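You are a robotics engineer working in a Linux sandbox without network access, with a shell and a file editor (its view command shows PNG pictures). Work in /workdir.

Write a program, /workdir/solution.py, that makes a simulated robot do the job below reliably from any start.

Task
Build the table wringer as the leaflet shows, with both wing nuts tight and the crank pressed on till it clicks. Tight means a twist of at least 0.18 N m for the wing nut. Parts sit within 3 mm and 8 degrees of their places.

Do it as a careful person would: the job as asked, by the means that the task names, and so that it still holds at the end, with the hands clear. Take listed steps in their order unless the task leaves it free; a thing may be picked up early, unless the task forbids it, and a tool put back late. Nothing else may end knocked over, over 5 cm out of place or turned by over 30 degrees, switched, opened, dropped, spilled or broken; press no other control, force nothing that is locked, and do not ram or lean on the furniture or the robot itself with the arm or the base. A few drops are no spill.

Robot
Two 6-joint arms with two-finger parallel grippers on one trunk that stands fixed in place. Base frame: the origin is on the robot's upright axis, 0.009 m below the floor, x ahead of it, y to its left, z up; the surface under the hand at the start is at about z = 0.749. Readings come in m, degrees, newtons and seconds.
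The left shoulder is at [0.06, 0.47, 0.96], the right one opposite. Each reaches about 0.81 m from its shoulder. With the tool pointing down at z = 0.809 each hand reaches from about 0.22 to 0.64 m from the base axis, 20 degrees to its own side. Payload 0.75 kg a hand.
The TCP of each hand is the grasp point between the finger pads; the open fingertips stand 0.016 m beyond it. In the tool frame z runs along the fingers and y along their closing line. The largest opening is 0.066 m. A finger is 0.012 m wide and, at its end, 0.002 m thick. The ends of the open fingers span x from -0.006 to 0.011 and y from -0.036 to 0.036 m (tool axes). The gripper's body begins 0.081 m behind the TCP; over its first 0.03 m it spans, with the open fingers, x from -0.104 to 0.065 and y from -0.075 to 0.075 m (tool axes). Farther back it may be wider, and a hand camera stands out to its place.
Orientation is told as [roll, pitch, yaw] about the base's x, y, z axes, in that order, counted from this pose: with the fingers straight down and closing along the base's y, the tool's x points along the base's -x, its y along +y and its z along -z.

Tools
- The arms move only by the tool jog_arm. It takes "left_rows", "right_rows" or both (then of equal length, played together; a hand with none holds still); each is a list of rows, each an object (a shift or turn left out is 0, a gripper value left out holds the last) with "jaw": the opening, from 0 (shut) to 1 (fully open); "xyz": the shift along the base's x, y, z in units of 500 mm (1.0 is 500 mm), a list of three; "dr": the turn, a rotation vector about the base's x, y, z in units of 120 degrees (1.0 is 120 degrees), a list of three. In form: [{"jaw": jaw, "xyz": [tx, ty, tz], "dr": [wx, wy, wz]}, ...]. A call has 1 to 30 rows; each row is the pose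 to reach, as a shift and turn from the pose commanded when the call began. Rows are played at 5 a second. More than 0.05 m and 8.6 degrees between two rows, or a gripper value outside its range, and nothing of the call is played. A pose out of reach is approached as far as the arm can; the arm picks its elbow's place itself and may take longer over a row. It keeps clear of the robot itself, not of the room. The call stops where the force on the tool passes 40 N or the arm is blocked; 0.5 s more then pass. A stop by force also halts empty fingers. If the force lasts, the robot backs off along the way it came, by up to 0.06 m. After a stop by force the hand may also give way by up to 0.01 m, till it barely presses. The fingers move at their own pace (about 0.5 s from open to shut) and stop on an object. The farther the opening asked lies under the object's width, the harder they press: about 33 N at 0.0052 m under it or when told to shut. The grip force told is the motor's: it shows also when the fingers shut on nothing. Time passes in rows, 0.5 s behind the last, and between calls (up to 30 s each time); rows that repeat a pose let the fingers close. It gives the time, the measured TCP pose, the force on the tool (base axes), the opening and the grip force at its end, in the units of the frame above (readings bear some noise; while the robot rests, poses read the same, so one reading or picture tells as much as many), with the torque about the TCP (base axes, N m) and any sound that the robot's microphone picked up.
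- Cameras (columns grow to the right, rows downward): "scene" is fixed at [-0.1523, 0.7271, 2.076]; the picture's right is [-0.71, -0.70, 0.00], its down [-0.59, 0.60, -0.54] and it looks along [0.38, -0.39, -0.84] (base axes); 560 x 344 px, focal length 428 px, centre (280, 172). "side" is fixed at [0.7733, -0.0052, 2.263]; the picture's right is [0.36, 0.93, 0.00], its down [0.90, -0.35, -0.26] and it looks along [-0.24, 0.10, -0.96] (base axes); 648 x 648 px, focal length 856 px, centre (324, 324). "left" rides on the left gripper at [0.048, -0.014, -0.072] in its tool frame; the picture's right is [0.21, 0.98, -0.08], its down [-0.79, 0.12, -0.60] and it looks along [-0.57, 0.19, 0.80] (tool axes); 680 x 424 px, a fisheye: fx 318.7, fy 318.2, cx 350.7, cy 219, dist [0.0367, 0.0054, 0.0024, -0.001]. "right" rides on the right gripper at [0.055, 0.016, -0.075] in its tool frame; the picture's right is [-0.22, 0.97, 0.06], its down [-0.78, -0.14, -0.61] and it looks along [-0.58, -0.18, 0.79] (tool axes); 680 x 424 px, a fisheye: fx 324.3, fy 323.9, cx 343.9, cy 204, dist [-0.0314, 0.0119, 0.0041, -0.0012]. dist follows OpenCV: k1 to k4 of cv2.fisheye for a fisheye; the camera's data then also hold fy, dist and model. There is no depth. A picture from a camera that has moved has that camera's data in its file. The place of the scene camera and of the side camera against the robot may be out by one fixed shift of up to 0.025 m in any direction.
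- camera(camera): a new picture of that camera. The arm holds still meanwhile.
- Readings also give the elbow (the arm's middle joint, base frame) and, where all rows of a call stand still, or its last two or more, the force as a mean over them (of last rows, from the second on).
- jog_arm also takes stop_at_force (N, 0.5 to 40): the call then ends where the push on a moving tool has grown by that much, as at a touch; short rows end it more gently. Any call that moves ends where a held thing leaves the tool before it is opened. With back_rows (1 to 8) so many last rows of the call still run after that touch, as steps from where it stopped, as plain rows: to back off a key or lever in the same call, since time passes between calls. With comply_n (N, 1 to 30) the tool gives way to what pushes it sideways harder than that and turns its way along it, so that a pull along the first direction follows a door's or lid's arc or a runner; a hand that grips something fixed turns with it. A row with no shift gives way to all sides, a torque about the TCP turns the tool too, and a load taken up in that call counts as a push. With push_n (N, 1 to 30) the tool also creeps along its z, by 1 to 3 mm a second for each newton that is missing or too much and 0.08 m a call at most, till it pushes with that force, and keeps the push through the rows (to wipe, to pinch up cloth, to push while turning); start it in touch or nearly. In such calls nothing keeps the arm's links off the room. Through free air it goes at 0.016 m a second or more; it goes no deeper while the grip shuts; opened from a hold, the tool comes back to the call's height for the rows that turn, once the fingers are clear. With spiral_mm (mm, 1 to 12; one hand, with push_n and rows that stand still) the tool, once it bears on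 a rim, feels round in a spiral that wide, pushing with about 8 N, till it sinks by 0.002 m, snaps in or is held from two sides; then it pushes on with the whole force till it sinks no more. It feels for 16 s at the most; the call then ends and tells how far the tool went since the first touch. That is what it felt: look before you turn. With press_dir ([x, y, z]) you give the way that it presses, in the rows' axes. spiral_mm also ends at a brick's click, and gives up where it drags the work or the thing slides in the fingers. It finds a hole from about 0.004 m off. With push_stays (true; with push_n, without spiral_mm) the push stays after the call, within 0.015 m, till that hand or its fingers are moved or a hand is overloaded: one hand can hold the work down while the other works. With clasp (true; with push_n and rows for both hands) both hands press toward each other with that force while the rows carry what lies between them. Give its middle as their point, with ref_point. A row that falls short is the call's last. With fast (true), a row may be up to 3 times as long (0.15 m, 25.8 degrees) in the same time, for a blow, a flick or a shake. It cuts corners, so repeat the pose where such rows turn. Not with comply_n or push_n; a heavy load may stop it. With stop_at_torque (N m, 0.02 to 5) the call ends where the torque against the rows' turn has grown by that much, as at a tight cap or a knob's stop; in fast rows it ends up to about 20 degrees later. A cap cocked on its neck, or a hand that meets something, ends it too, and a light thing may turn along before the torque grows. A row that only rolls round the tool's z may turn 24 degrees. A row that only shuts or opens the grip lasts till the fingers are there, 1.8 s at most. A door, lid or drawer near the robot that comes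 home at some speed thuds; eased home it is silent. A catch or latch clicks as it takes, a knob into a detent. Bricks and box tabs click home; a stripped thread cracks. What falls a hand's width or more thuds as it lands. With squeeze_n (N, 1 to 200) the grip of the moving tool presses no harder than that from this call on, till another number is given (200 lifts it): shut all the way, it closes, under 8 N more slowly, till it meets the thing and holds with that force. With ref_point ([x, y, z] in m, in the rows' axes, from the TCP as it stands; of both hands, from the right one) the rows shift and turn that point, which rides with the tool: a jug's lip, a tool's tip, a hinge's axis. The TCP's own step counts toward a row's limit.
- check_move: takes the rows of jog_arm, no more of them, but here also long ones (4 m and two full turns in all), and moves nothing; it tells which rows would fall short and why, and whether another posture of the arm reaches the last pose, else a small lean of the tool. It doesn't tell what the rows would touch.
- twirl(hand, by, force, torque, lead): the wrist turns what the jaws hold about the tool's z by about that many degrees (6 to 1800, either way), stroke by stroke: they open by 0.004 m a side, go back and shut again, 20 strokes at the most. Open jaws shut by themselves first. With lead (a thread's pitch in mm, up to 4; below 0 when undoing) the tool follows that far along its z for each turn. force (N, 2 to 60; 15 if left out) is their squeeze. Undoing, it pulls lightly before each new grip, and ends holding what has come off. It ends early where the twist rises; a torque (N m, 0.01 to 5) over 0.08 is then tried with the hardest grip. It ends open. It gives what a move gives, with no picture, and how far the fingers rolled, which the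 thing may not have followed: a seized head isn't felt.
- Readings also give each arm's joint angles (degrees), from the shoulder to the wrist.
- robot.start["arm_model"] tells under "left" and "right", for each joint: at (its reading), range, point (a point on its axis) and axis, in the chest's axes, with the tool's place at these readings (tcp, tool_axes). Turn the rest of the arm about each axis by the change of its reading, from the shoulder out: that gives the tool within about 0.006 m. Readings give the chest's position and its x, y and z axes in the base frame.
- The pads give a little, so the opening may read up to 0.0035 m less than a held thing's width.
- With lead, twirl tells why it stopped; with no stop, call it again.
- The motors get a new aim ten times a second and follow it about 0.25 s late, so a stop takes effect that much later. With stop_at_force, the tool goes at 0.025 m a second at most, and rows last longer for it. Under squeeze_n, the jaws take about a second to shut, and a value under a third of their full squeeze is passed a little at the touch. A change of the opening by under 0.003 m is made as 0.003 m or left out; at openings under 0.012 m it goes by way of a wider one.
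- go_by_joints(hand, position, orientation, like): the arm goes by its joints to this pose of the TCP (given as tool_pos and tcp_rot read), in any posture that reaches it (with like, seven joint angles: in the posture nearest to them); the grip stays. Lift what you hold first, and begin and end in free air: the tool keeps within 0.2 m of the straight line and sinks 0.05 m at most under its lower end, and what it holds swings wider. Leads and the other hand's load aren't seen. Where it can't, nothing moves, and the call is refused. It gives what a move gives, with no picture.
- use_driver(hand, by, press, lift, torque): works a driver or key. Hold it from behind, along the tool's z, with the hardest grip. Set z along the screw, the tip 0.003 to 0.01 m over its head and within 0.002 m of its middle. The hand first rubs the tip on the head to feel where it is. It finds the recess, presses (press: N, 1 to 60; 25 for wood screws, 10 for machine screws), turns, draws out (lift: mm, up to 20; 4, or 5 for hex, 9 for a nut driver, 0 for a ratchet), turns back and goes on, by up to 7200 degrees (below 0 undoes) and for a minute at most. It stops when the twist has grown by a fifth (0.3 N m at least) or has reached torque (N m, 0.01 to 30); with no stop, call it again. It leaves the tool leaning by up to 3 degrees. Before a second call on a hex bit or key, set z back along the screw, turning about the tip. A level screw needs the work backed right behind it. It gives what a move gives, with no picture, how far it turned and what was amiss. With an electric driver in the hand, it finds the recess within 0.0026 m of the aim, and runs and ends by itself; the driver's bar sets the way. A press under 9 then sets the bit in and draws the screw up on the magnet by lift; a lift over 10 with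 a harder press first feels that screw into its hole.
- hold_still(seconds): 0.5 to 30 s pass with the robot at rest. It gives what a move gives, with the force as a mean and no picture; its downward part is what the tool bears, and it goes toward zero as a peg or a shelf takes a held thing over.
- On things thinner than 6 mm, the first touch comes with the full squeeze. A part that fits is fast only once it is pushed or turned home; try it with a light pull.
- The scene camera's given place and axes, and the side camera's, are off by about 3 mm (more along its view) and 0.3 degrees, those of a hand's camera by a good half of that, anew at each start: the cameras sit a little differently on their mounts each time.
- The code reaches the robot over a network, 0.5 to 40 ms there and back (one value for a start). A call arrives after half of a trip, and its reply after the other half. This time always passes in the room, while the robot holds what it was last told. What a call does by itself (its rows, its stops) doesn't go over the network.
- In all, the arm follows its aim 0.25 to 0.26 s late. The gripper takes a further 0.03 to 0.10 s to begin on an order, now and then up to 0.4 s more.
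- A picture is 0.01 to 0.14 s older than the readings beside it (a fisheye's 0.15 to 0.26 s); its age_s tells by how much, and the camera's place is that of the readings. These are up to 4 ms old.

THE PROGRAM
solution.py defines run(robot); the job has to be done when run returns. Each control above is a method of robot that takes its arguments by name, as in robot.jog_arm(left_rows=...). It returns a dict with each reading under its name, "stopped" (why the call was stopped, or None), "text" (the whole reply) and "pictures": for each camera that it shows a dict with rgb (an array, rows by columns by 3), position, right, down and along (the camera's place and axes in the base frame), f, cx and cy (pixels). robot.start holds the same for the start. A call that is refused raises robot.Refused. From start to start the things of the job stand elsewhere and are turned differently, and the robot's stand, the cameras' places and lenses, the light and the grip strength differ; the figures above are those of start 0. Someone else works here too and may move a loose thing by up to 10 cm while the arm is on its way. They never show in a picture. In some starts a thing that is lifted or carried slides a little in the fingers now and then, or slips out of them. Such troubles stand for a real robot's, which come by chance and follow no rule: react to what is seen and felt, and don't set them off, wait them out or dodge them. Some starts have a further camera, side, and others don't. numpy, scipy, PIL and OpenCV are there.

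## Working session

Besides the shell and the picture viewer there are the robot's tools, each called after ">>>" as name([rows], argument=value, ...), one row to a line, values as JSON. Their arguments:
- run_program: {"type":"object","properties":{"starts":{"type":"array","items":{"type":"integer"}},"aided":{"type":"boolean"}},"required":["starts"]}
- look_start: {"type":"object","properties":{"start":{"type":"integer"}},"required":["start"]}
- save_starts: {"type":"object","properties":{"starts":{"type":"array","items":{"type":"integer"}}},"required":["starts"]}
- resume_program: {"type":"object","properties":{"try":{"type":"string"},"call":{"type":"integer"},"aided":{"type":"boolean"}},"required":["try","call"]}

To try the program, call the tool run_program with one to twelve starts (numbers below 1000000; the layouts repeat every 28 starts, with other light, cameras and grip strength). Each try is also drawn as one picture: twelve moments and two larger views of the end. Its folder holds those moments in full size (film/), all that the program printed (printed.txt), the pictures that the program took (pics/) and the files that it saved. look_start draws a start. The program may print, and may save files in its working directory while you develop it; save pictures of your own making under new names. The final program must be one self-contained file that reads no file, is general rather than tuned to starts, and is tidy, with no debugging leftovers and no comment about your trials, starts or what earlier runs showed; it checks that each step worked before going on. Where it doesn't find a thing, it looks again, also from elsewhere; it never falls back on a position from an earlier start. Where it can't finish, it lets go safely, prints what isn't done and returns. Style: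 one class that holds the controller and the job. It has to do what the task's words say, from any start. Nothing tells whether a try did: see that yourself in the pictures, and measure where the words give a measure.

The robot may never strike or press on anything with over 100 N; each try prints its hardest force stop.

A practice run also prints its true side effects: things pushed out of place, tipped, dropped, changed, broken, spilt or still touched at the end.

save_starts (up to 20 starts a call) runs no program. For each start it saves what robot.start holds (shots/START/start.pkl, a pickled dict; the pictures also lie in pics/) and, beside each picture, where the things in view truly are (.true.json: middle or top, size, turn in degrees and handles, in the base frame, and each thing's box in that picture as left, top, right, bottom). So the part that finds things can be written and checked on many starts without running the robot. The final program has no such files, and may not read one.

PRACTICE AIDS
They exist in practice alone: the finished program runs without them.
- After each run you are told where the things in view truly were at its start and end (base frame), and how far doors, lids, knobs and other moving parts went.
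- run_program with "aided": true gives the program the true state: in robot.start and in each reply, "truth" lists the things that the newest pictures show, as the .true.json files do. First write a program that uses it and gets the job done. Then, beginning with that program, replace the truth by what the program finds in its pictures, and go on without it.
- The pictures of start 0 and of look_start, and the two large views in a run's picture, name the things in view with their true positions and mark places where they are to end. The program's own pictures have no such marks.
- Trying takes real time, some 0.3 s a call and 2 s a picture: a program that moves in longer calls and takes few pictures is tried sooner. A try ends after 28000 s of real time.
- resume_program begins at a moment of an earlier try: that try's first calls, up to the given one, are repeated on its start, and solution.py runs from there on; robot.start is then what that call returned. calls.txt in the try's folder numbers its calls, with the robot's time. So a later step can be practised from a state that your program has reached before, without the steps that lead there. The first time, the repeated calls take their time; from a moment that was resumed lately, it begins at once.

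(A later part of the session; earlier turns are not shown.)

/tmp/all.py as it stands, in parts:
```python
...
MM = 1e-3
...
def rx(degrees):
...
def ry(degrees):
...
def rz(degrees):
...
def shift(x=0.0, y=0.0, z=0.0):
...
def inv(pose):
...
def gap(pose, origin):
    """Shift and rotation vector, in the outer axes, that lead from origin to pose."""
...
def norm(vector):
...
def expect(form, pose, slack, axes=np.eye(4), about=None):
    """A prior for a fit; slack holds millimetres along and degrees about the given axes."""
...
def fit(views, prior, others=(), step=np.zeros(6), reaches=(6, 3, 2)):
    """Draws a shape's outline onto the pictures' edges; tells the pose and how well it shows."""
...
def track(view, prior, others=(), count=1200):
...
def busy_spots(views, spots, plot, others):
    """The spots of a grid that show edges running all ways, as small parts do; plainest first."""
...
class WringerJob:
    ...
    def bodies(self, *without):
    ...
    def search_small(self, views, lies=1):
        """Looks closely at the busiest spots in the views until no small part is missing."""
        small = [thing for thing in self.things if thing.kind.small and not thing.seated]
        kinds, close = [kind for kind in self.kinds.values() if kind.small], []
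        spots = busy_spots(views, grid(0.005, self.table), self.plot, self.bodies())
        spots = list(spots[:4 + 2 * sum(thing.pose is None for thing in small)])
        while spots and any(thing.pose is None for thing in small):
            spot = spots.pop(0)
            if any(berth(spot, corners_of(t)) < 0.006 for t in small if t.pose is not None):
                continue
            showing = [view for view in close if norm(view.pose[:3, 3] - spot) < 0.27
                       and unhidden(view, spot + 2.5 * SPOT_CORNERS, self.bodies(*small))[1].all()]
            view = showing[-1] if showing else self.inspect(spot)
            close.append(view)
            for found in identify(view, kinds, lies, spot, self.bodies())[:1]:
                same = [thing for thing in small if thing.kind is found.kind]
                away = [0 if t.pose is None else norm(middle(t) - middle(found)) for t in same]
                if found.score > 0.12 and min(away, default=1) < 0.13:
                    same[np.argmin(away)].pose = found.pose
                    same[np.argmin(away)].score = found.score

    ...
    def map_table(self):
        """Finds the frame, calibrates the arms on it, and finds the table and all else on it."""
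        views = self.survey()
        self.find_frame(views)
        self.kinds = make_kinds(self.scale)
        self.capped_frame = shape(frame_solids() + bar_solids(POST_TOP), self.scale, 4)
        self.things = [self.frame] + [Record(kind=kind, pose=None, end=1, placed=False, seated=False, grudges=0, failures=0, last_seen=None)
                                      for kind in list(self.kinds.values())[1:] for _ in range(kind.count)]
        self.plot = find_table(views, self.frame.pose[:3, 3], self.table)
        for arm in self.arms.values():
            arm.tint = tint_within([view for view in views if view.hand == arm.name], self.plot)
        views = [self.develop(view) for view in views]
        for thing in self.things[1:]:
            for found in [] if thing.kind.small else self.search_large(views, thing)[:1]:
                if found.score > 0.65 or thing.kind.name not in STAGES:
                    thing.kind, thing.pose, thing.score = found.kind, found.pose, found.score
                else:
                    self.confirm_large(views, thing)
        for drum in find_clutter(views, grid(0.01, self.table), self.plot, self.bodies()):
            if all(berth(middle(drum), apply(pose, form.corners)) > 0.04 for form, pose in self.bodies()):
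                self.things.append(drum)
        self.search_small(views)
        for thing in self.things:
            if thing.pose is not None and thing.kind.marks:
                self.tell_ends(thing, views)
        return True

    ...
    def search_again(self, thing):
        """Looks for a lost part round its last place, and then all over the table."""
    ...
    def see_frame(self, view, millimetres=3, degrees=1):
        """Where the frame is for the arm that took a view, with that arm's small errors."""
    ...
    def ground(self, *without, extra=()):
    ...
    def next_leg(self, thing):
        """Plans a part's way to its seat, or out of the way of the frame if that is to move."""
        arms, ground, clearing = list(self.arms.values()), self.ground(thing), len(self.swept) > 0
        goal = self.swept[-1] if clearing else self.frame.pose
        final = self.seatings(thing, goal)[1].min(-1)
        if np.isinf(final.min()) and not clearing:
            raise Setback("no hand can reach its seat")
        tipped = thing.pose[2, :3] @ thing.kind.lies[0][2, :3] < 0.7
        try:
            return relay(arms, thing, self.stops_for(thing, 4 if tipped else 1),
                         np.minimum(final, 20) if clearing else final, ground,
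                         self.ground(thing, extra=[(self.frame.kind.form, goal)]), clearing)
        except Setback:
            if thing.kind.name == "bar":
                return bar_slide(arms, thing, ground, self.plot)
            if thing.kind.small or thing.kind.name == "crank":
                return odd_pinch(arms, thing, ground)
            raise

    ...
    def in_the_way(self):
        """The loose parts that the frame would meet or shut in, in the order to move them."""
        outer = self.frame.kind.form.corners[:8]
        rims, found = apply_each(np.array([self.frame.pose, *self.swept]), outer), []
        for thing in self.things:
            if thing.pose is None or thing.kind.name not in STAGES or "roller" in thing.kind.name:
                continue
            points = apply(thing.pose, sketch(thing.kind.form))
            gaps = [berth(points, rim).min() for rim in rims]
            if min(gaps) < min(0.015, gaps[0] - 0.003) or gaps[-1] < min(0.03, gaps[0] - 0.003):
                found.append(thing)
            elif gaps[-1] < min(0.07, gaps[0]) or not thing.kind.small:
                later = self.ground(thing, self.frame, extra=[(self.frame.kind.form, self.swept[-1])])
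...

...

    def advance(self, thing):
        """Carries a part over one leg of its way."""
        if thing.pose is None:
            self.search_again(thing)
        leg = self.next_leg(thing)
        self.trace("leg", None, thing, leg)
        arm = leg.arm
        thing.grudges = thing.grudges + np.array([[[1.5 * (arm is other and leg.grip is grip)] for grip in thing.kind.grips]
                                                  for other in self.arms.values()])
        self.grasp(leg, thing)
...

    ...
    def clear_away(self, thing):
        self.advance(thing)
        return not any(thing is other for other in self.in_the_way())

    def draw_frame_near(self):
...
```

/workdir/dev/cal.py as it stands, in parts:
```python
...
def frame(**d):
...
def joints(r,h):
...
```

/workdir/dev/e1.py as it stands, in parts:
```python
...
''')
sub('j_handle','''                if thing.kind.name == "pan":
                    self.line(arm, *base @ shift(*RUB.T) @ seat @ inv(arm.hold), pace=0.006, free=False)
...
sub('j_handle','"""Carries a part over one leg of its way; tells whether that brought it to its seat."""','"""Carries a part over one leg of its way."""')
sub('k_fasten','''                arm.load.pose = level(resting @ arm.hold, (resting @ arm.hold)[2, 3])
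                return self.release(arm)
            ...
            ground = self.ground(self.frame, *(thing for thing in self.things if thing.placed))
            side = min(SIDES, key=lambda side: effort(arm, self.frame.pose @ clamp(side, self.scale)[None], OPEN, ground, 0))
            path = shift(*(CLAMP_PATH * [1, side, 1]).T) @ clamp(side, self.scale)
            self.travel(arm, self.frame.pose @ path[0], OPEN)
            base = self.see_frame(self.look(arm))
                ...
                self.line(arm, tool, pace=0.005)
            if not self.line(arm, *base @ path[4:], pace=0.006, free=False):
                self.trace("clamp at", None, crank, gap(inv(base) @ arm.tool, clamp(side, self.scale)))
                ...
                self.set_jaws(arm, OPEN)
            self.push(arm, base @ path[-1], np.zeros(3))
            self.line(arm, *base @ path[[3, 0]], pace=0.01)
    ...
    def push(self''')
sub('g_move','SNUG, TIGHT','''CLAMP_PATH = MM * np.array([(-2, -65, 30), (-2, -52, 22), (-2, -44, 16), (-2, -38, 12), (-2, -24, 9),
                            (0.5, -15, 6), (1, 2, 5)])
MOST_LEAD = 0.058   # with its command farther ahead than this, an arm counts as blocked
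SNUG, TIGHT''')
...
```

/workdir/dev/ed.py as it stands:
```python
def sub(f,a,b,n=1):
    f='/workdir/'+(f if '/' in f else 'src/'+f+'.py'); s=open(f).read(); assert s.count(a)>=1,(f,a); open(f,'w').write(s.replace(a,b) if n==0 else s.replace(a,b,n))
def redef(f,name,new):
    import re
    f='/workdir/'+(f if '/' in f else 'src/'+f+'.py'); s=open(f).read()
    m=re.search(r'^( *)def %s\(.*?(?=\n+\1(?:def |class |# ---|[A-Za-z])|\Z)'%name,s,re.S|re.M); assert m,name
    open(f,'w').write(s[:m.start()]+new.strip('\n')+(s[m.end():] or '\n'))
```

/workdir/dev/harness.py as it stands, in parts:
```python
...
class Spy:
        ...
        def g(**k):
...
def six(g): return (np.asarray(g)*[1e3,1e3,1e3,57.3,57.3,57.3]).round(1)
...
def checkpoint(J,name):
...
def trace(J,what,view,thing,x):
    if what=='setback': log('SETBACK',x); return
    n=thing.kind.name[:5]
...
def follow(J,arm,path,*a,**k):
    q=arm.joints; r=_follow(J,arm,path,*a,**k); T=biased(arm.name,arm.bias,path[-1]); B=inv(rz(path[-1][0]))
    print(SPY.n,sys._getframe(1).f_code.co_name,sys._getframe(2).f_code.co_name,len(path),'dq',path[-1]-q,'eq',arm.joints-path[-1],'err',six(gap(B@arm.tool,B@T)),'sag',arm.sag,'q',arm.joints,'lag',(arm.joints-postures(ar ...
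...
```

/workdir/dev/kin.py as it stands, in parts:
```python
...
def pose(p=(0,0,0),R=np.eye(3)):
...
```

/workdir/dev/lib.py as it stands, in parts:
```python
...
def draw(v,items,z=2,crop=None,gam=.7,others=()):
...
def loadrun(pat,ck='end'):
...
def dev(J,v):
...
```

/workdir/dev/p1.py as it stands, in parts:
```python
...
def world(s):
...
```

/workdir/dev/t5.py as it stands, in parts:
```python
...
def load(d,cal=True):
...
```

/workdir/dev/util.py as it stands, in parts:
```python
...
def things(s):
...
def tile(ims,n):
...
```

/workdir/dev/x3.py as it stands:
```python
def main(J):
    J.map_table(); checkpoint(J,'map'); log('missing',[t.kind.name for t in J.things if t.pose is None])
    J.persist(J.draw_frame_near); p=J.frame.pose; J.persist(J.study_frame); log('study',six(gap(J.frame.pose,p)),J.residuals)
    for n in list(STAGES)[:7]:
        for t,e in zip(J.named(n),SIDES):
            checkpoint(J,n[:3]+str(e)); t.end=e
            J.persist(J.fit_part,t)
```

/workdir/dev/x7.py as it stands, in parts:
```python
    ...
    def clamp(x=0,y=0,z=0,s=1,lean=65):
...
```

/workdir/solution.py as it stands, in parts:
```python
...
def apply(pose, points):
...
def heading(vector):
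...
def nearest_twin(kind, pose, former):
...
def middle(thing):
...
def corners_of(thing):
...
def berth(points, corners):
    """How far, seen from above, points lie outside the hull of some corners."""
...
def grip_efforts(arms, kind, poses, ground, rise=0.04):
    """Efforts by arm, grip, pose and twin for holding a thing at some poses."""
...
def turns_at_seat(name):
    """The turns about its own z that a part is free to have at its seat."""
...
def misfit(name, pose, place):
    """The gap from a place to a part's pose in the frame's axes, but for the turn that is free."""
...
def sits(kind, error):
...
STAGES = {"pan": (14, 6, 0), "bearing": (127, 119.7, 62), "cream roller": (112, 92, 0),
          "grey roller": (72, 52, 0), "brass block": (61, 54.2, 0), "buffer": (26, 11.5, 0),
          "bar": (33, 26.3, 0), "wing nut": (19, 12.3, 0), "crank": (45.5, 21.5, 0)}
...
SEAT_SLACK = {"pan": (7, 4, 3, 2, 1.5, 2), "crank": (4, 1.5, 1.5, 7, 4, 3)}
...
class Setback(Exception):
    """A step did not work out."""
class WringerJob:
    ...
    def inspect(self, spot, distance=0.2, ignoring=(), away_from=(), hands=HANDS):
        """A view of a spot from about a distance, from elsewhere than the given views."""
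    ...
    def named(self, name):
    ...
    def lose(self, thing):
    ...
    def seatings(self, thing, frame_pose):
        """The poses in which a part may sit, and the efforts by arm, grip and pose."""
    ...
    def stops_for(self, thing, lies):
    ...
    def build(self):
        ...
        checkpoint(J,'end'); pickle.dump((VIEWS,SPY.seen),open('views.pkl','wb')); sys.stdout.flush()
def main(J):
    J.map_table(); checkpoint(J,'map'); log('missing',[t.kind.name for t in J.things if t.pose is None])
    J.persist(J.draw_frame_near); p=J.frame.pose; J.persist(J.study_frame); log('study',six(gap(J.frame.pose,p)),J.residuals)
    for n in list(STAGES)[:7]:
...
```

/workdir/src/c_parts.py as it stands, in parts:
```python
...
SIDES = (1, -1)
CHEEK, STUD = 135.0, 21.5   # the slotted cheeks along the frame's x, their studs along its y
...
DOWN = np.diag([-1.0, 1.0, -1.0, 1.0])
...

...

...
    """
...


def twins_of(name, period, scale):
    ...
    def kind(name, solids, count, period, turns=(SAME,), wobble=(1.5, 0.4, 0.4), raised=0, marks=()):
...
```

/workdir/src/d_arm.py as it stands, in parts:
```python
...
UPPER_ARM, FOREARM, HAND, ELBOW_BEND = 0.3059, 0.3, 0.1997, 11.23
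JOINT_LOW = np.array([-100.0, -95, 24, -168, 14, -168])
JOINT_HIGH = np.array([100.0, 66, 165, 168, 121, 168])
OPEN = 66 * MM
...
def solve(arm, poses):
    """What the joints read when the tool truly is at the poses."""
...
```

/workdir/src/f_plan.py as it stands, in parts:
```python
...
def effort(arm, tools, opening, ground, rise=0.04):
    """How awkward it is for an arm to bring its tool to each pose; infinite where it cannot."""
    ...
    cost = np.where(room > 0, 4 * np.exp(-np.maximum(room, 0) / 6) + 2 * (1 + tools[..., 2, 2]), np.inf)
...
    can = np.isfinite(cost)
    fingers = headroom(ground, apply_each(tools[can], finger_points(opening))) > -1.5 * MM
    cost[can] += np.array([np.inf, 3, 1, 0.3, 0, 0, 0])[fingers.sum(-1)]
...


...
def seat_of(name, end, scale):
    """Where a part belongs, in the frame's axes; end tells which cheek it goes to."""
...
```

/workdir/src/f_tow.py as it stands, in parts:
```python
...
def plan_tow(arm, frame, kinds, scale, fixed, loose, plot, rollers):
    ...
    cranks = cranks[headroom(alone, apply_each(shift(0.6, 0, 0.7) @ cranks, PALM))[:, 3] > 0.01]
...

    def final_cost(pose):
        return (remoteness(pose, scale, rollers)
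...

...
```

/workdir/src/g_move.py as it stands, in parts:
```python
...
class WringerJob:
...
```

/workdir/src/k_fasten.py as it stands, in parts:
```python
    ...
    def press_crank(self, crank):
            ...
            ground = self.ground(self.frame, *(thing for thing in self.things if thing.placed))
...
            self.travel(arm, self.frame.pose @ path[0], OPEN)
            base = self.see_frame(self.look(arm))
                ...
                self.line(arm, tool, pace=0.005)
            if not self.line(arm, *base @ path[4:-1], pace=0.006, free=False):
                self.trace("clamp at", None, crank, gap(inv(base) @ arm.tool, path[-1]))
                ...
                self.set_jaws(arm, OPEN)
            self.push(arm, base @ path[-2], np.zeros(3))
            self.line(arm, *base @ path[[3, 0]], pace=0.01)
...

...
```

```bash
cd /workdir/dev && cat > e2.py <<'EOF'
from ed import *
sub('d_arm','24, -120, 14','24, -168, 14'); sub('d_arm','165, 120, 121','165, 168, 121')
sub('f_plan','''    can = np.isfinite(cost)
    fingers''','''    cost += np.maximum(np.abs(joints[..., 3]) - 105, 0) / 5
    can = np.isfinite(cost)
    fingers''')
sub('g_move','''CLAMP_PATH = MM * np.array([(-2, -65, 30), (-2, -52, 22), (-2, -44, 16), (-2, -38, 12), (-2, -24, 9),
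                            (0.5, -15, 6), (1, 2, 5)])
''','')
redef('c_parts','clamp','''
def clamp_paths(scale):
    """From either side, the open tool's way astride the crank's cheek and hub.

    It ends with the inner fingertip on the shaft.
    """
    way = MM * np.array([(-2, -62, 28), (-2, -52, 22), (-2, -44, 16), (-2, -38, 12), (-2, -24, 9),
                         (0.5, -15, 6), (1, 2, 5), (0, 0, 0)])
    return np.array([shift(*(way * [1, side, 1] + np.array([CHEEK - 10, 0, 85.5]) * scale * MM).T)
                     @ rx(65 * side) @ ry(2) @ rz(-95 * side) @ DOWN
                     @ shift(2.6 * MM, side * OPEN / 2, -16 * MM) for side in SIDES])
''')
sub('k_fasten','''            side = min(SIDES, key=lambda side: effort(arm, self.frame.pose @ clamp(side, self.scale)[None], OPEN, ground, 0))
            path = shift(*(CLAMP_PATH * [1, side, 1]).T) @ clamp(side, self.scale)
''','''            paths = clamp_paths(self.scale)
            easiest = effort(arm, self.frame.pose @ paths, OPEN, ground, 0).max(1).argmin()
            side, path = SIDES[easiest], paths[easiest]
''')
sub('k_fasten','*base @ path[4:]','*base @ path[4:-1]'); sub('k_fasten','base @ path[-1], np.zeros(3)','base @ path[-2], np.zeros(3)'); sub('k_fasten','clamp(side, self.scale)','path[-1]',0)
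sub('f_tow','''                + min(12, effort(arm, pose @ cranks, 0.04, fixed, 0).min()))''','''                + min(20, effort(arm, pose @ cranks, 0.04, fixed, 0).min())
                + min(40, effort(arm, pose @ clamps, OPEN, fixed, 0).max(1).min()) / 2)''')
sub('f_tow','''    cranks = cranks[cranks[:, 2, 2] < -0.4]
''','''    cranks, clamps = cranks[cranks[:, 2, 2] < -0.4], clamp_paths(scale)[:, [0, -1]]
''')
EOF
python e2.py && cd .. && dev/mk dev/harness.py dev/x3.py && time dev/pall | cut -c1-210
cd dev; cat > p8.py <<'EOF'
from p1 import *
np.set_printoptions(suppress=True,precision=0,linewidth=200)
for s in range(28):
    J=world(s); W=pickle.load(open('/tmp/w%d.pkl'%s,'rb'))
    for t,(n,p) in zip(J.things,W): t.pose=p
    arm=J.arms['left']; F=J.frame.pose; P=F@clamp_paths(J.scale); e=effort(arm,P,OPEN,J.ground(*[t for t in J.things if t.kind.name not in('rest','leaflet')]),0).max(1)
    print(s,'%.0f'%e.min(),solve(arm,P[e.argmin(),-1]).astype(int),end='; ')
EOF
python p8.py
```

```text
0 tow 15 x2 2s win:10 bar:5 pan:6 | pan1L bea7RL bea7RL cre0L gre0L bra6RL bra4L buf0L buf6RL bar0L win8RL win0L cra12RLg0 18s
1 tow 16 x2 2s bea:7 win:12 bar:10 pan:9 | pan2L bea7RL bea10LL cre0L gre0L bra11RL bra2L buf6RL buf6RL bar1L win1L win13RL cra14RLg0 18s
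2 tow 14 x2 2s bea:5 win:9 bar:6 pan:6 | pan1L bea0L bea6RL cre2L gre3L bra6RL bra6RL buf7RL buf6RL bar0L win5Rodd win0L cra19RLg0 16s
3 tow 15 x2 2s win:3odd bar:5 pan:5 | pan0L bea7RL bea1L cre0L gre0L bra12RL bra0L buf6RL buf3L bar0L win5Lodd win9RL cra13RLg0 19s
4 tow 21 x2 3s pan:6 | pan0L bea1L bea11LL cre0L gre0L bra1L bra6RL buf6RL buf1L bar0L win14LLL win15LLL cra12LLg0 18s
5 tow 9 x1 1s bar:5 pan:6 | pan1L bea12RL bea7RL cre2L gre0L bra6RL bra0L buf1L buf7RL bar0L win16LL win12LL cra12RLg0 16s
6 tow 11 x1 2s win:9 bar:5 pan:6 | pan1L bea7RL bea7RL cre0L gre0L bra6RL bra6Lodd buf6RL buf6RL bar0L win0L win8LL cra12RLg0 17s
7 tow 14 x1 3s win:1odd bar:5 pan:6 | pan1L bea8RL bea8RL cre1L gre0L bra3Lodd bra6RL buf6RL buf6RL bar0L win14LLL win16LLL craFAIL(0.81,43) 20s
8 tow 9 x1 1s win:8 buf:5 bar:6 pan:7 | pan1L bea8RL bea8RL cre2L gre3L bra8RL bra11RL buf6RL buf0L bar0L win2Rodd win0L cra22RLg0 16s
9 tow 16 x2 2s bea:6 buf:6 bar:6 pan:7 | pan1L bea10RL bea0L cre0L gre0L bra6RL bra6RL buf0L buf6RL bar0L win13RRL win8RL cra16RLg0 22s
10 tow 26 x2 3s bea:6 bar:7 pan:10 | pan2L bea9RL bea1L cre1L gre0L bra6RL bra10RL buf6RL buf6RL bar0L win13LLL win14RL cra12RLg0 20s
11 tow 14 x2 2s bar:5 pan:6 | pan0L bea8RL bea8RL cre1L gre0L bra6RL bra6RL buf1L buf7RL bar0L win10RL win20LLL cra15RLg0 18s
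12 tow 16 x1 3s bea:7 bar:6 pan:25 | pan11LL bea1L bea7RL cre0L gre0L bra7RL bra4Lodd buf7LL buf2L bar0L win15RRL win14RRL cra12LLg0 20s
13 tow 18 x2 3s win:9 buf:5 bar:12 pan:6 | pan1L bea1L bea1L cre0L gre0L bra0L bra1L buf6RL buf0L bar0L win0L win13RLL cra12LLg0 20s
14 tow 13 x1 3s win:8 bar:5 pan:9 | pan1L bea8RL bea9RL cre0L gre0L bra6RL bra7RL buf7RL buf1L bar0L win0L win8LL cra13RLg0 18s
15 tow 14 x2 2s bea:5 win:9 pan:7 | pan1L bea19RLL bea0L cre13RL gre1L bra12RL bra7RL buf8RL buf8RL bar0L win16RLL win0L cra18RLLg0 20s
16 tow 17 x2 2s bra:7 bar:8 pan:FAIL | pan11LL bea9RL bea9RL cre1L gre0L bra1L bra6RL buf6RL buf6RL bar1L win14LLL win10LL cra13RLg0 20s
17 tow 11 x1 2s win:15 buf:6 pan:6 | pan1L bea6RL bea9RL cre0L gre0L bra6RL bra5Lodd buf7RL buf0L bar2L win8LL win5Rodd cra12RLg0 17s
18 tow 8 x1 2s win:FAIL pan:5 | pan0L bea1L bea6RL cre0L gre0L bra1L bra6RL buf8LL buf1L bar0L win15LLL win1Lodd cra9Lg0 16s
19 tow 9 x1 1s buf:6 bar:5 pan:6 | pan1L bea7RL bea0L cre1L gre0L bra0L bra6RL buf0L buf6RL bar0L win13RRL win15RRL cra13RLg0 20s
20 tow 20 x2 2s bea:5 buf:5 bar:5 pan:11 | pan3L bea0L bea17RLL cre1L gre0L bra7RL bra7RL buf0L buf6RL bar1L win9RL win15RRL cra13RLg0 21s
21 tow 16 x2 2s bar:5 pan:6 | pan1L bea7RL bea9LL cre0L gre0L bra7RL bra6RL buf0L buf6RL bar0L win10RL win9RL cra12RLg0 20s
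22 tow 16 x2 2s bar:6 pan:7 | pan1L bea7RL bea9L cre0L gre0L bra6RL bra2L buf6RL buf1L bar0L win8LL win9RL cra13RLg0 17s
23 tow 17 x2 3s bar:5 pan:6 | pan1L bea1L bea6RL cre0L gre0L bra6RL bra6RL buf6RL buf7RL bar0L win9RL win13LLL cra12RLg0 22s
24 tow 16 x2 2s bar:5 pan:6 | pan0L bea7RL bea7RL cre0L gre0L bra6RL bra6RL buf1L buf0L bar0L win8RL win9RL cra14RLg0 18s
25 tow 14 x2 2s win:8 bar:2 pan:6 | pan1L bea10RL bea10RL cre0L gre0L bra6RL bra7RL buf6RL buf0L bar1L win14RLL win0L cra14RLg0 19s
26 tow 10 x1 1s bea:6 bar:5 pan:5 | pan0L bea0L bea1L cre0L gre0L bra7RL bra6RL buf6RL buf6RL bar0L win16RLL win14RLL cra15RLg0 20s
27 tow 20 x2 2s win:8 win:8 bar:6 pan:7 | pan1L bea10RL bea12RL cre1L gre0L bra6RL bra11RL buf6RL buf6RL bar0L win0L win1L cra17RLg0 18s
0 3 [ 25  40  98 -23 102 -10]; 1 1 [  55   27  130 -101   58  -30]; 2 2 [-59  36 113  98  56  38]; 3 5 [ 35  42  92 -17 107  -7]; 4 6 [  39   33  120 -128   46  -28]; 5 1 [-40  26 133 100  59  26]; 6 6 [-43  26 130 127  48  26]; 7 11 [  14   29  134 -154   50  -13]; 8 1 [-59  41 102  87  60  46]; 9 2 [-45  24 132  94  60  30]; 10 10 [  19   27  133 -148   47  -17]; 11 4 [-44  33 119 118  49  32]; 12 8 [  34   33  119 -138   43  -25]; 13 1 [-18  35 107  97  52  46]; 14 7 [  35   29  126 -133   46  -25]; 15 3 [  3  45  93 -25 102 -12]; 16 1 [-48  35 108  98  52  45]; 17 2 [-36  33 118  96  58  37]; 18 2 [-56  34 111 101  52  43]; 19 1 [-45  38 108  88  60  43]; 20 1 [-35  36 112 102  53  39]; 21 3 [ 23  42  97 -23 102 -10]; 22 8 [-32  28 131 139  49  19]; 23 4 [ 35  43  93 -21 105 -10]; 24 4 [-49  29 123 117  49  32]; 25 2 [-51  32 121 100  56  34]; 26 2 [-49  28 123 103  54  35]; 27 2 [  41   30  124 -111   52  -31]; 
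real	4m28.764s
user	8m26.388s
sys	0m13.490s
```

```bash
cd /workdir && printf '\n\ndef run(robot):\n    WringerJob(robot).build()\n' > src/m_run.py && cd dev && python - <<'EOF'
from ed import *
sub('dev/harness.py',"    if what=='setback':","    if what=='step': checkpoint(J,x[0].split()[0][:4]+(str(x[-1]) if len(x)>2 else '')); return\n    if what=='setback':")
open('xb.py','w').write('def main(J):\n    J.build()\n')
EOF
cd ..; dev/mk dev/harness.py dev/xb.py; cat dev/lib.py | head -40; cat > dev/p9.py <<'EOF'
from p1 import *
np.set_printoptions(suppress=True,precision=3,linewidth=200)
import solution
c=pickle.load(open('/workdir/runs/019_start33/ck_bea1_148.pkl','rb'))
for t in c['things']: print(t.kind.name,None if t.pose is None else (middle(t),round(heading(t.pose[:3,0])),t.kind.form.high if t.kind.name not in STAGES else ''))
EOF
cd dev; python p9.py; ./lg 019_start48 | head -40
```

```text
import sys,time,glob
from util import *
SRC=''.join(open(f).read() for f in sorted(glob.glob('/workdir/src/*.py'))); open('/tmp/all.py','w').write(SRC); exec(compile(SRC,'/tmp/all.py','exec'))
np.set_printoptions(suppress=True,precision=2,linewidth=200)
def tr(L,name):
    out=[]
    for r in L:
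        for t in r['truth']:
            if name in t['name'] and not any(norm(np.subtract(t['centre'],u['centre']))<.004 for u in out): out.append(t)
    return out
def tpose(o): return shift(*o['centre'][:2],o['foot_top_z'][0])@rz(o['yaw'])
def draw(v,items,z=2,crop=None,gam=.7,others=()):
    im=zoom((255*(v.rgb[...,::-1]/255.)**gam).astype(np.uint8),z); c=(340*z,212*z)
    for n,(form,T) in enumerate(items):
        o=edges_in(v,form,T,list(others)+[it for m,it in enumerate(items) if m!=n],1.5)
        for p in o.pixels: cv2.circle(im,tuple(np.round((p+.5)*z-.5).astype(int).tolist()),1 if z>=2 else 0,[(255,0,255),(255,255,0),(0,0,255)][n%3],-1)
        if n==0: c=project(v.lens,apply(inv(v.pose)@T,form.centre))*z
    return cv2.getRectSubPix(im,crop,(float(c[0]),float(c[1]))) if crop else im
def label(im,t): cv2.putText(im,t,(3,14),0,.45,(0,0,0),3); cv2.putText(im,t,(3,14),0,.45,(255,255,255),1); return im
def loadrun(pat,ck='end'):
    d=sorted(glob.glob('/workdir/runs/'+pat))[-1]; J=WringerJob.__new__(WringerJob); J.__dict__.update(pickle.load(open(sorted(glob.glob(d+'/ck_%s*'%ck))[-1],'rb')))
    V,seen=pickle.load(open(d+'/views.pkl','rb')); J.dir=d
    for h in HANDS:
        import os,re
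        F=sorted(glob.glob(d+'/pics/*%s*.png'%h),key=lambda f:[int(a) for a in re.findall(r'\d+',os.path.basename(f))]); W=[v for v in V if v.hand==h]
        for v,f in zip(W,F[len(F)-len(W):]): v.file=f
    return J,V,seen
def dev(J,v):
    if v.rgb is None: v.rgb=np.ascontiguousarray(cv2.imread(v.file)[...,::-1])
    return J.develop(v)
def topview(J,S,st=.003):
    x,y=np.mgrid[.95:.12:-st,1.0:-.75:-st]; im=np.ascontiguousarray((np.exp(mosaic(S,np.dstack([x,y,0*x+J.table]))[0])-8).astype(np.uint8)[...,::-1]); px=lambda p:(round((1.0-p[1])/st),round((.95-p[0])/st))
    cv2.polylines(im,[np.array([px(apply(J.plot,[a*.35,b*.7,0])) for a,b in((1,1),(1,-1),(-1,-1),(-1,1))])],True,(0,0,255),1)
    for t in J.things:
        if t.pose is not None:
            cv2.polylines(im,[cv2.convexHull(np.array([px(p) for p in corners_of(t)]))],True,(255,0,255),1)
            if getattr(t.kind,'small',0): cv2.putText(im,t.kind.name[:2],px(middle(t)+[0,-.025,0]),0,.4,(255,0,0),1)
    return im
PAL=np.float32([(0,0,0),(90,90,90),(0,200,0),(255,0,255),(20,70,130),(0,220,255),(0,0,255),(200,255,200),(255,120,0),(255,255,255),(60,0,0)])
def oddsim(v): return np.clip(v.odds/255.@PAL,0,255).astype(np.uint8)
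frame (array([0.5, 0.4, 0.8]), -78, array([0.1, 0.1, 0.2]))
leaflet (array([ 0.7, -0.2,  0.9]), -86, array([0.2, 0.1, 0.3]))
bar (array([0.4, 0.7, 0.7]), -166, '')
grey roller (array([0.3, 0.1, 0.8]), 89, '')
pan (array([0.5, 0.4, 0.8]), -78, '')
cream roller (array([0.3, 0.1, 0.8]), -90, '')
rest (array([0.3, 0.1, 0.8]), 89, array([0.1, 0.1, 0. ]))
crank (array([ 0.5, -0.2,  0.8]), 7, '')
buffer (array([0.4, 0. , 0.8]), 13, '')
buffer (array([ 0.5, -0. ,  0.8]), 13, '')
brass block (array([0.4, 0.1, 0.8]), 27, '')
brass block (array([ 0.4, -0.2,  0.8]), 35, '')
bearing (array([ 0.3, -0.3,  0.7]), 32, '')
bearing (array([ 0.6, -0. ,  0.8]), 77, '')
wing nut (array([0.4, 0.2, 0.8]), -2, '')
wing nut (array([0.2, 0.4, 0.7]), 143, '')
clutter (array([0.8, 0.5, 0.8]), 0, array([0.1, 0.1, 0.1]))
clutter (array([0.8, 0.7, 0.8]), 0, array([0.1, 0.1, 0.1]))
== /workdir/runs/019_start48
 68 112 missing ['brass block', 'wing nut']
 68 112 LEG beari left cost 5.4 at [523.8 554. 743.1] tilt 0 [458. 283.9 733.1]
 82 138 LEG bar left cost 4.5 at [748.7 505.7 740.7] tilt 30 [618.7 580.7 734. ]
 91 152 LEG bar left cost 7.0 at [620.4 573.3 739.7] tilt 15 [381.7 425.5 733.1]
 105 177 LEG bar left cost 6.2 at [381.7 425.5 739.7] tilt 15 [381.7 425.5 733.1]
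 119 192 LEG bar left cost 6.2 at [381.7 425.5 739.7] tilt 15 [381.7 425.5 733.1]
 133 207 LEG pan left cost 10.5 at [607.6 307.2 738.7] tilt 0 [645.8 658.6 733.1]
 147 227 LEG pan left cost 9.4 at [645.8 658.6 741.6] tilt 15 [645.8 658.6 733.1]
 163 246 LEG pan left cost 9.4 at [645.8 658.6 741.6] tilt 15 [645.8 658.6 733.1]
 179 262 LEG pan left cost 9.4 at [645.8 658.6 741.6] tilt 15 [645.8 658.6 733.1]
 204 293 STOP jog_arm stopped in row 4 (left hand): the arm was blocked; the commanded pose is now the measured one
 205 295 STOP jog_arm stopped in row 8 (left hand): the arm was blocked; the commanded pose is now the measured one
 206 297 STOP jog_arm stopped in row 8 (left hand): the arm was blocked; the commanded pose is now the measured one
 207 299 STOP jog_arm stopped in row 8 (left hand): the arm was blocked; the commanded pose is now the measured one
 211 303 pulled frame [ -11. -232.5 0. 0. 0. -1.9] 
 211 303 SETBACK no grip is within reach
 213 310 SETBACK no grip is within reach
 215 314 SETBACK no grip is within reach
 217 317 SETBACK no grip is within reach
 235 342 STOP jog_arm stopped in row 5 (left hand): the arm was blocked; the commanded pose is now the measured one
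 236 344 STOP jog_arm stopped in row 7 (left hand): the arm was blocked; the commanded pose is now the measured one
 237 347 STOP jog_arm stopped in row 8 (left hand): the arm was blocked; the commanded pose is now the measured one
 238 349 STOP jog_arm stopped in row 7 (left hand): the arm was blocked; the commanded pose is now the measured one
 242 353 pulled frame [-17.8 6.2 0. 0. 0. -7.2] 
 242 353 LEG beari left cost 5.8 at [458. 283.9 742.5] tilt 15 [404.4 675.3 733.1]
 257 376 LEG buffe left cost 5.5 at [442.3 416.7 743.1] tilt 0 [471.7 264.8 733.1]
 271 396 LEG bar left cost 7.0 at [381.7 425.5 739.7] tilt 15 [392.3 404.6 733.1]
 285 418 LEG bar left cost 6.8 at [392.3 404.6 739.7] tilt 15 [392.3 404.6 733.1]
 299 433 LEG bar left cost 6.8 at [392.3 404.6 739.7] tilt 15 [392.3 404.6 733.1]
 313 448 LEG bar left cost 6.8 at [392.3 404.6 739.7] tilt 15 [392.3 404.6 733.1]
 348 494 pulled frame [10.7 9.4 0. 0. 0. 3.2] 
 360 509 LEG pan left cost 1.5 at [645.8 658.6 741.6] tilt 15 seat
 383 545 SEAT pan [ 2.9 0.4 0.3 0.2 -0.1 0.6] [14.3 0.6 3.9] tilt 2 yaw 112.0 z [0.744, 0.767]
 385 548 SEAT pan [11.5 3.1 -0.8 -0.9 -2.1 0. ] [14.3 0.6 3.9] tilt 2 yaw 112.0 z [0.744, 0.767]
 385 548 LEG pan left cost 0.7 at [518.9 477.7 750. ] tilt 2 seat
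 404 572 SEAT pan [ 0.8 3.5 -0.8 0.9 -0.1 -0.1] [4.5 5.7 5.9] tilt 0 yaw 112.0 z [0.75, 0.767]
 406 575 SEAT pan [ 4.3 4.2 2. -0.3 -0.8 0.5] [4.5 5.7 5.9] tilt 0 yaw 112.0 z [0.75, 0.767]
 406 575 LEG pan left cost 0.8 at [517.1 484.6 752.8] tilt 1 seat
 427 605 SEAT pan [ 4.3 0.9 -0.1 0.9 0.1 -0.4] [8. 1. 3.9] tilt 2 yaw -68.0 z [0.744, 0.767]
```

```bash
cd /workdir/dev && cat > p9.py <<'EOF'
from p1 import *
import solution
np.set_printoptions(suppress=True,precision=3,linewidth=200)
J,V,seen=loadrun('019_start33','bea1')
for t in J.named('bearing'):
    print(middle(t),J.table,t.pose[2,:3]); g=J.ground(t); print(grip_efforts(J.arms.values(),t.kind,t.pose,g).min((1,2,3)))
    print([ (o.kind.name,round(berth(middle(t),corners_of(o)),3)) for o in J.things if o is not t and berth(middle(t),corners_of(o))<.08])
    print('final',J.seatings(t,J.frame.pose)[1].min((1,2))); st=J.stops_for(t,1); print(len(st.poses))
print([(o['name'],o['centre']) for o in things(33) if 'bear' in o['name']])
EOF
python p9.py
```

```text
[ 0.288 -0.281  0.75 ] 0.7486188662821113 [ 0. -0.  1.]
[inf inf]
[]
final [0.305   inf]
500
[ 0.553 -0.036  0.753] 0.7486188662821113 [ 0.    -0.001  1.   ]
[inf inf]
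[('buffer', np.float64(0.042))]
final [0.305   inf]
500
[('wooden bearing block', [0.564, -0.049, 0.757]), ('wooden bearing block', [0.29, -0.293, 0.757])]
```

```bash
cd /workdir/dev && cat > e3.py <<'EOF'
from ed import *
sub('i_plan','''        tipped = thing.pose''','''        thing.pose = shift(z=max(0, self.table - corners_of(thing)[:, 2].min())) @ thing.pose
        tipped = thing.pose''')
sub('h_look','''        self.search_small(views)
''','''        for lies in (1, 2):
            self.search_small(views, lies)
''')
sub('h_look','''        spots = busy_spots(views, grid''','''        if all(thing.pose is not None for thing in small):
            return
        spots = busy_spots(views, grid''')
sub('j_handle','''    def advance(self, thing):
        """Carries a part over one leg of its way."""
        if thing.pose is None:
            self.search_again(thing)
        leg = self.next_leg(thing)
''','''    def advance(self, thing, leg):
        """Carries a part over one leg of its way."""
''')
sub('i_plan','''        arms, ground, clearing =''','''        if thing.pose is None:
            self.search_again(thing)
        arms, ground, clearing =''')
sub('l_job','''        self.advance(thing)
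        return not any(thing is other for other in self.in_the_way())
''','''        leg = self.next_leg(thing)
        if leg.stop is None or norm((leg.stop - thing.pose)[:3, 3]) > 0.012:
            self.advance(thing, leg)
        return leg.lifts
''')
sub('l_job','self.advance(thing)','self.advance(thing, self.next_leg(thing))')
sub('i_plan','min(0.015, gaps[0] - 0.003)','min(0.01, gaps[0] - 0.003)')
EOF
python e3.py; cat > p9.py <<'EOF'
from lib import *
J,V,seen=loadrun('019_start48','bea1'); J.capped_frame=None
t=J.named('pan')[0]; seat=seat_of('pan',1,J.scale); F=J.frame.pose; six=lambda g:(np.asarray(g)*[1e3,1e3,1e3,57.3,57.3,57.3]).round(1)
import re
L=[l for l in open(J.dir+'/out.txt') if 'SEAT pan' in l]; ims=[]
for a,b in zip(L[::2],L[1::2]):
    vs=[dev(J,[v for v in V if v.n==int(l.split()[0])][0]) for l in (a,b)]; print('true',b.split(']')[1],b.split(']')[2][:8]); t.pose=F@seat; fs=[]
    for v in vs:
        WringerJob.trace=lambda *a:None
        v.pose=F@inv(J.see_frame(v))@v.pose
        f=track(v,expect(t.kind.form,F@seat,(7,4,3,2,1.5,2),F),J.bodies(t),1200); fs.append(f); print('  ',six(gap(inv(F)@f.pose,seat)),'%.2f %.2f'%(f.score,f.weakest),f.count)
    f=max((fit(vs,expect(t.kind.form,g.pose,(7,4,3,2,1.5,2),F),J.bodies(t),reaches=(10,6,3,2)) for g in fs),key=lambda f:f.score+f.weakest); print('  joint',six(gap(inv(F)@f.pose,seat)),'%.2f %.2f'%(f.score,f.weakest))
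    ims+=[draw(v,[(t.kind.form,f.pose),(J.frame.kind.form,F)],z=1) for v in vs]
cv2.imwrite('/tmp/t.jpg',tile(ims[2:6],2))
EOF
python p9.py
```

```text
true  [14.3  0.6  3.9  tilt 2 
   [14.1 -0.3  3.  -1.3 -1.8  0.3] 0.37 0.21 225
   [14.2  3.  -0.5 -1.3 -1.5  0.4] 0.36 0.33 199
  joint [14.7  0.1  2.8 -0.  -2.   0.1] 0.36 0.25
true  [4.5 5.7 5.9  tilt 0 
   [ 4.3  5.2  5.  -0.5 -0.2  0.1] 0.46 0.37 218
   [ 3.9  3.7  0.3 -0.   0.3  0.1] 0.30 0.21 230
  joint [ 4.1  5.3  5.3 -0.5 -0.5  0.2] 0.34 0.29
true  [8.  1.  3.9  tilt 2 
   [ 8.1  0.8  0.   0.1  0.2 -0.4] 0.35 0.15 149
   [ 7.7  1.6  1.   0.2 -1.2  0.2] 0.32 0.33 197
  joint [ 7.8  1.1  1.8 -0.2 -1.3 -0.1] 0.31 0.23
true  [0.4 0.9 0.9  tilt 0 
   [ 1.9  1.   0.5 -0.  -0.1  0. ] 0.40 0.26 187
   [ 1.   2.3  1.9  0.7 -0.2  0.4] 0.37 0.38 253
  joint [ 1.1  1.2  0.5 -0.3 -0.4  0.3] 0.38 0.35
```

View /tmp/t.jpg

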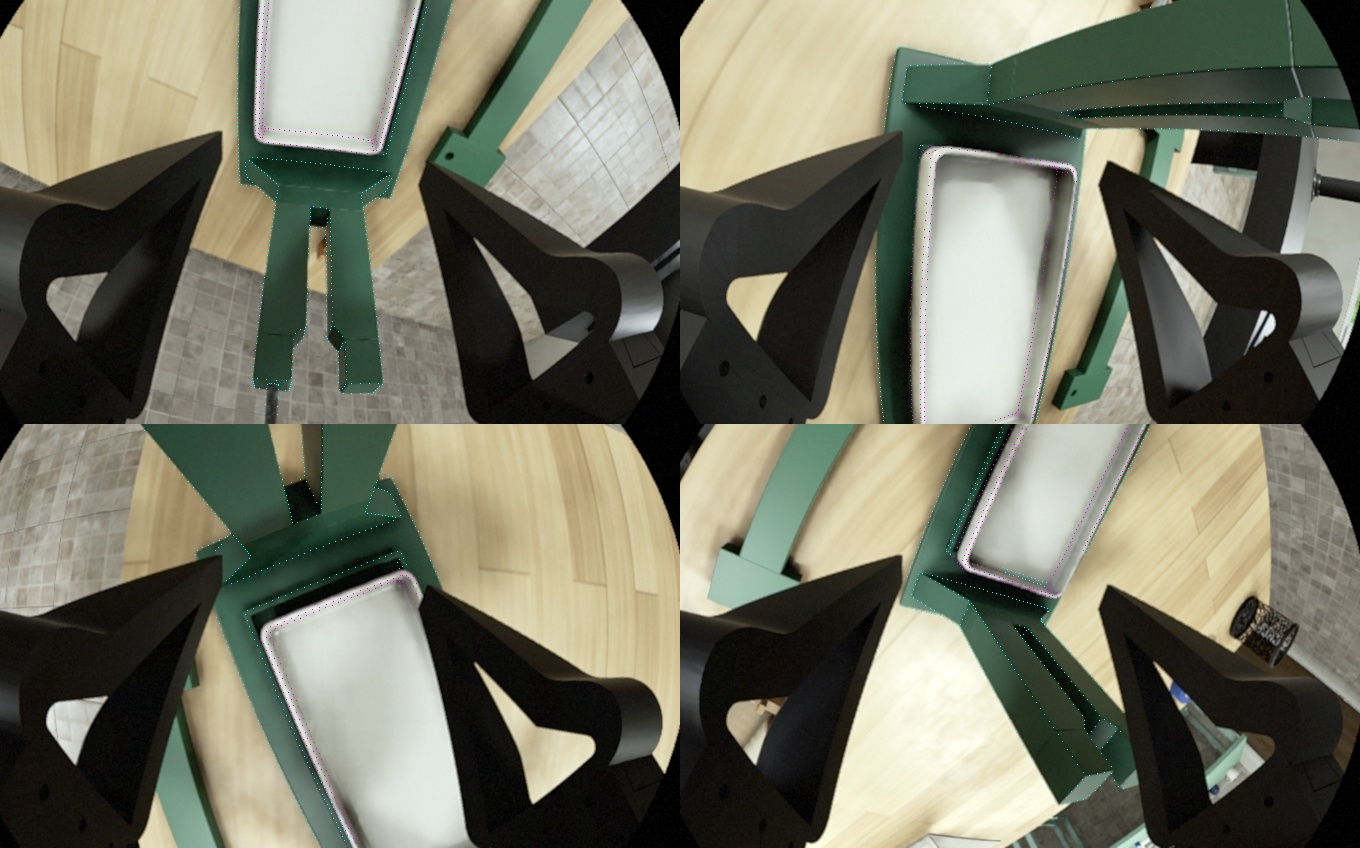

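```bash
cd /workdir/dev && cat > e4.py <<'EOF'
from ed import *
redef('j_handle','seat_error','''
    def seat_error(self, thing):
        """How far a part is seen to lie from its seat, in the frame's axes."""
        kind, base, others = thing.kind, self.frame.pose, self.bodies(thing)
        seat, turns = seat_of(kind.name, thing.end, self.scale), turns_at_seat(kind.name)
        ends = 0 if kind.small or kind.name == "crank" else 0.1
        slack = SEAT_SLACK.get(kind.name, (2.5 if kind.small else 4, 1.5, 2.5, 1.5, 1.5, 1.5))
        views, telling, finds = [], [], []

        def about(pose):
            return expect(kind.form, pose, slack, base, pose[:3, 3])

        for end in 2 * SIDES:
            spot = apply(base @ seat, [end * ends, 0, kind.form.centre[2]])
            view = self.inspect(spot, 0.14 if kind.small else 0.17, [thing], views, ["left"])
            view.pose = base @ inv(self.see_frame(view)) @ view.pose
            views.append(view)
            found = max((track(view, about(pose), others, 300 + 900 // len(turns))
                         for pose in thing.pose @ turns), key=lambda found: found.score)
            self.trace("seated", view, thing, found)
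            if found.score > 0.2 and found.count > 30 and found.weakest > 0.1:
                telling, finds = [*telling, view], [*finds, found]
                found = max((fit(telling, about(found.pose), others) for found in finds),
                            key=lambda found: found.score + found.weakest)
                pose = nearest_twin(kind, found.pose, base @ seat)
                error = misfit(kind.name, inv(base) @ pose, seat)
                self.trace("SEAT", None, thing, error)
                if len(finds) > 1 or not ends and sits(kind, error):
                    thing.pose = pose
                    return error
        self.lose(thing)
        raise Setback("it is not seen at its seat")
''')
EOF
python e4.py; cd ..; dev/mk dev/harness.py dev/xb.py; python -m pyflakes solution.py 2>/dev/null | head; python -c "import solution"
```

```text
(no output)
```

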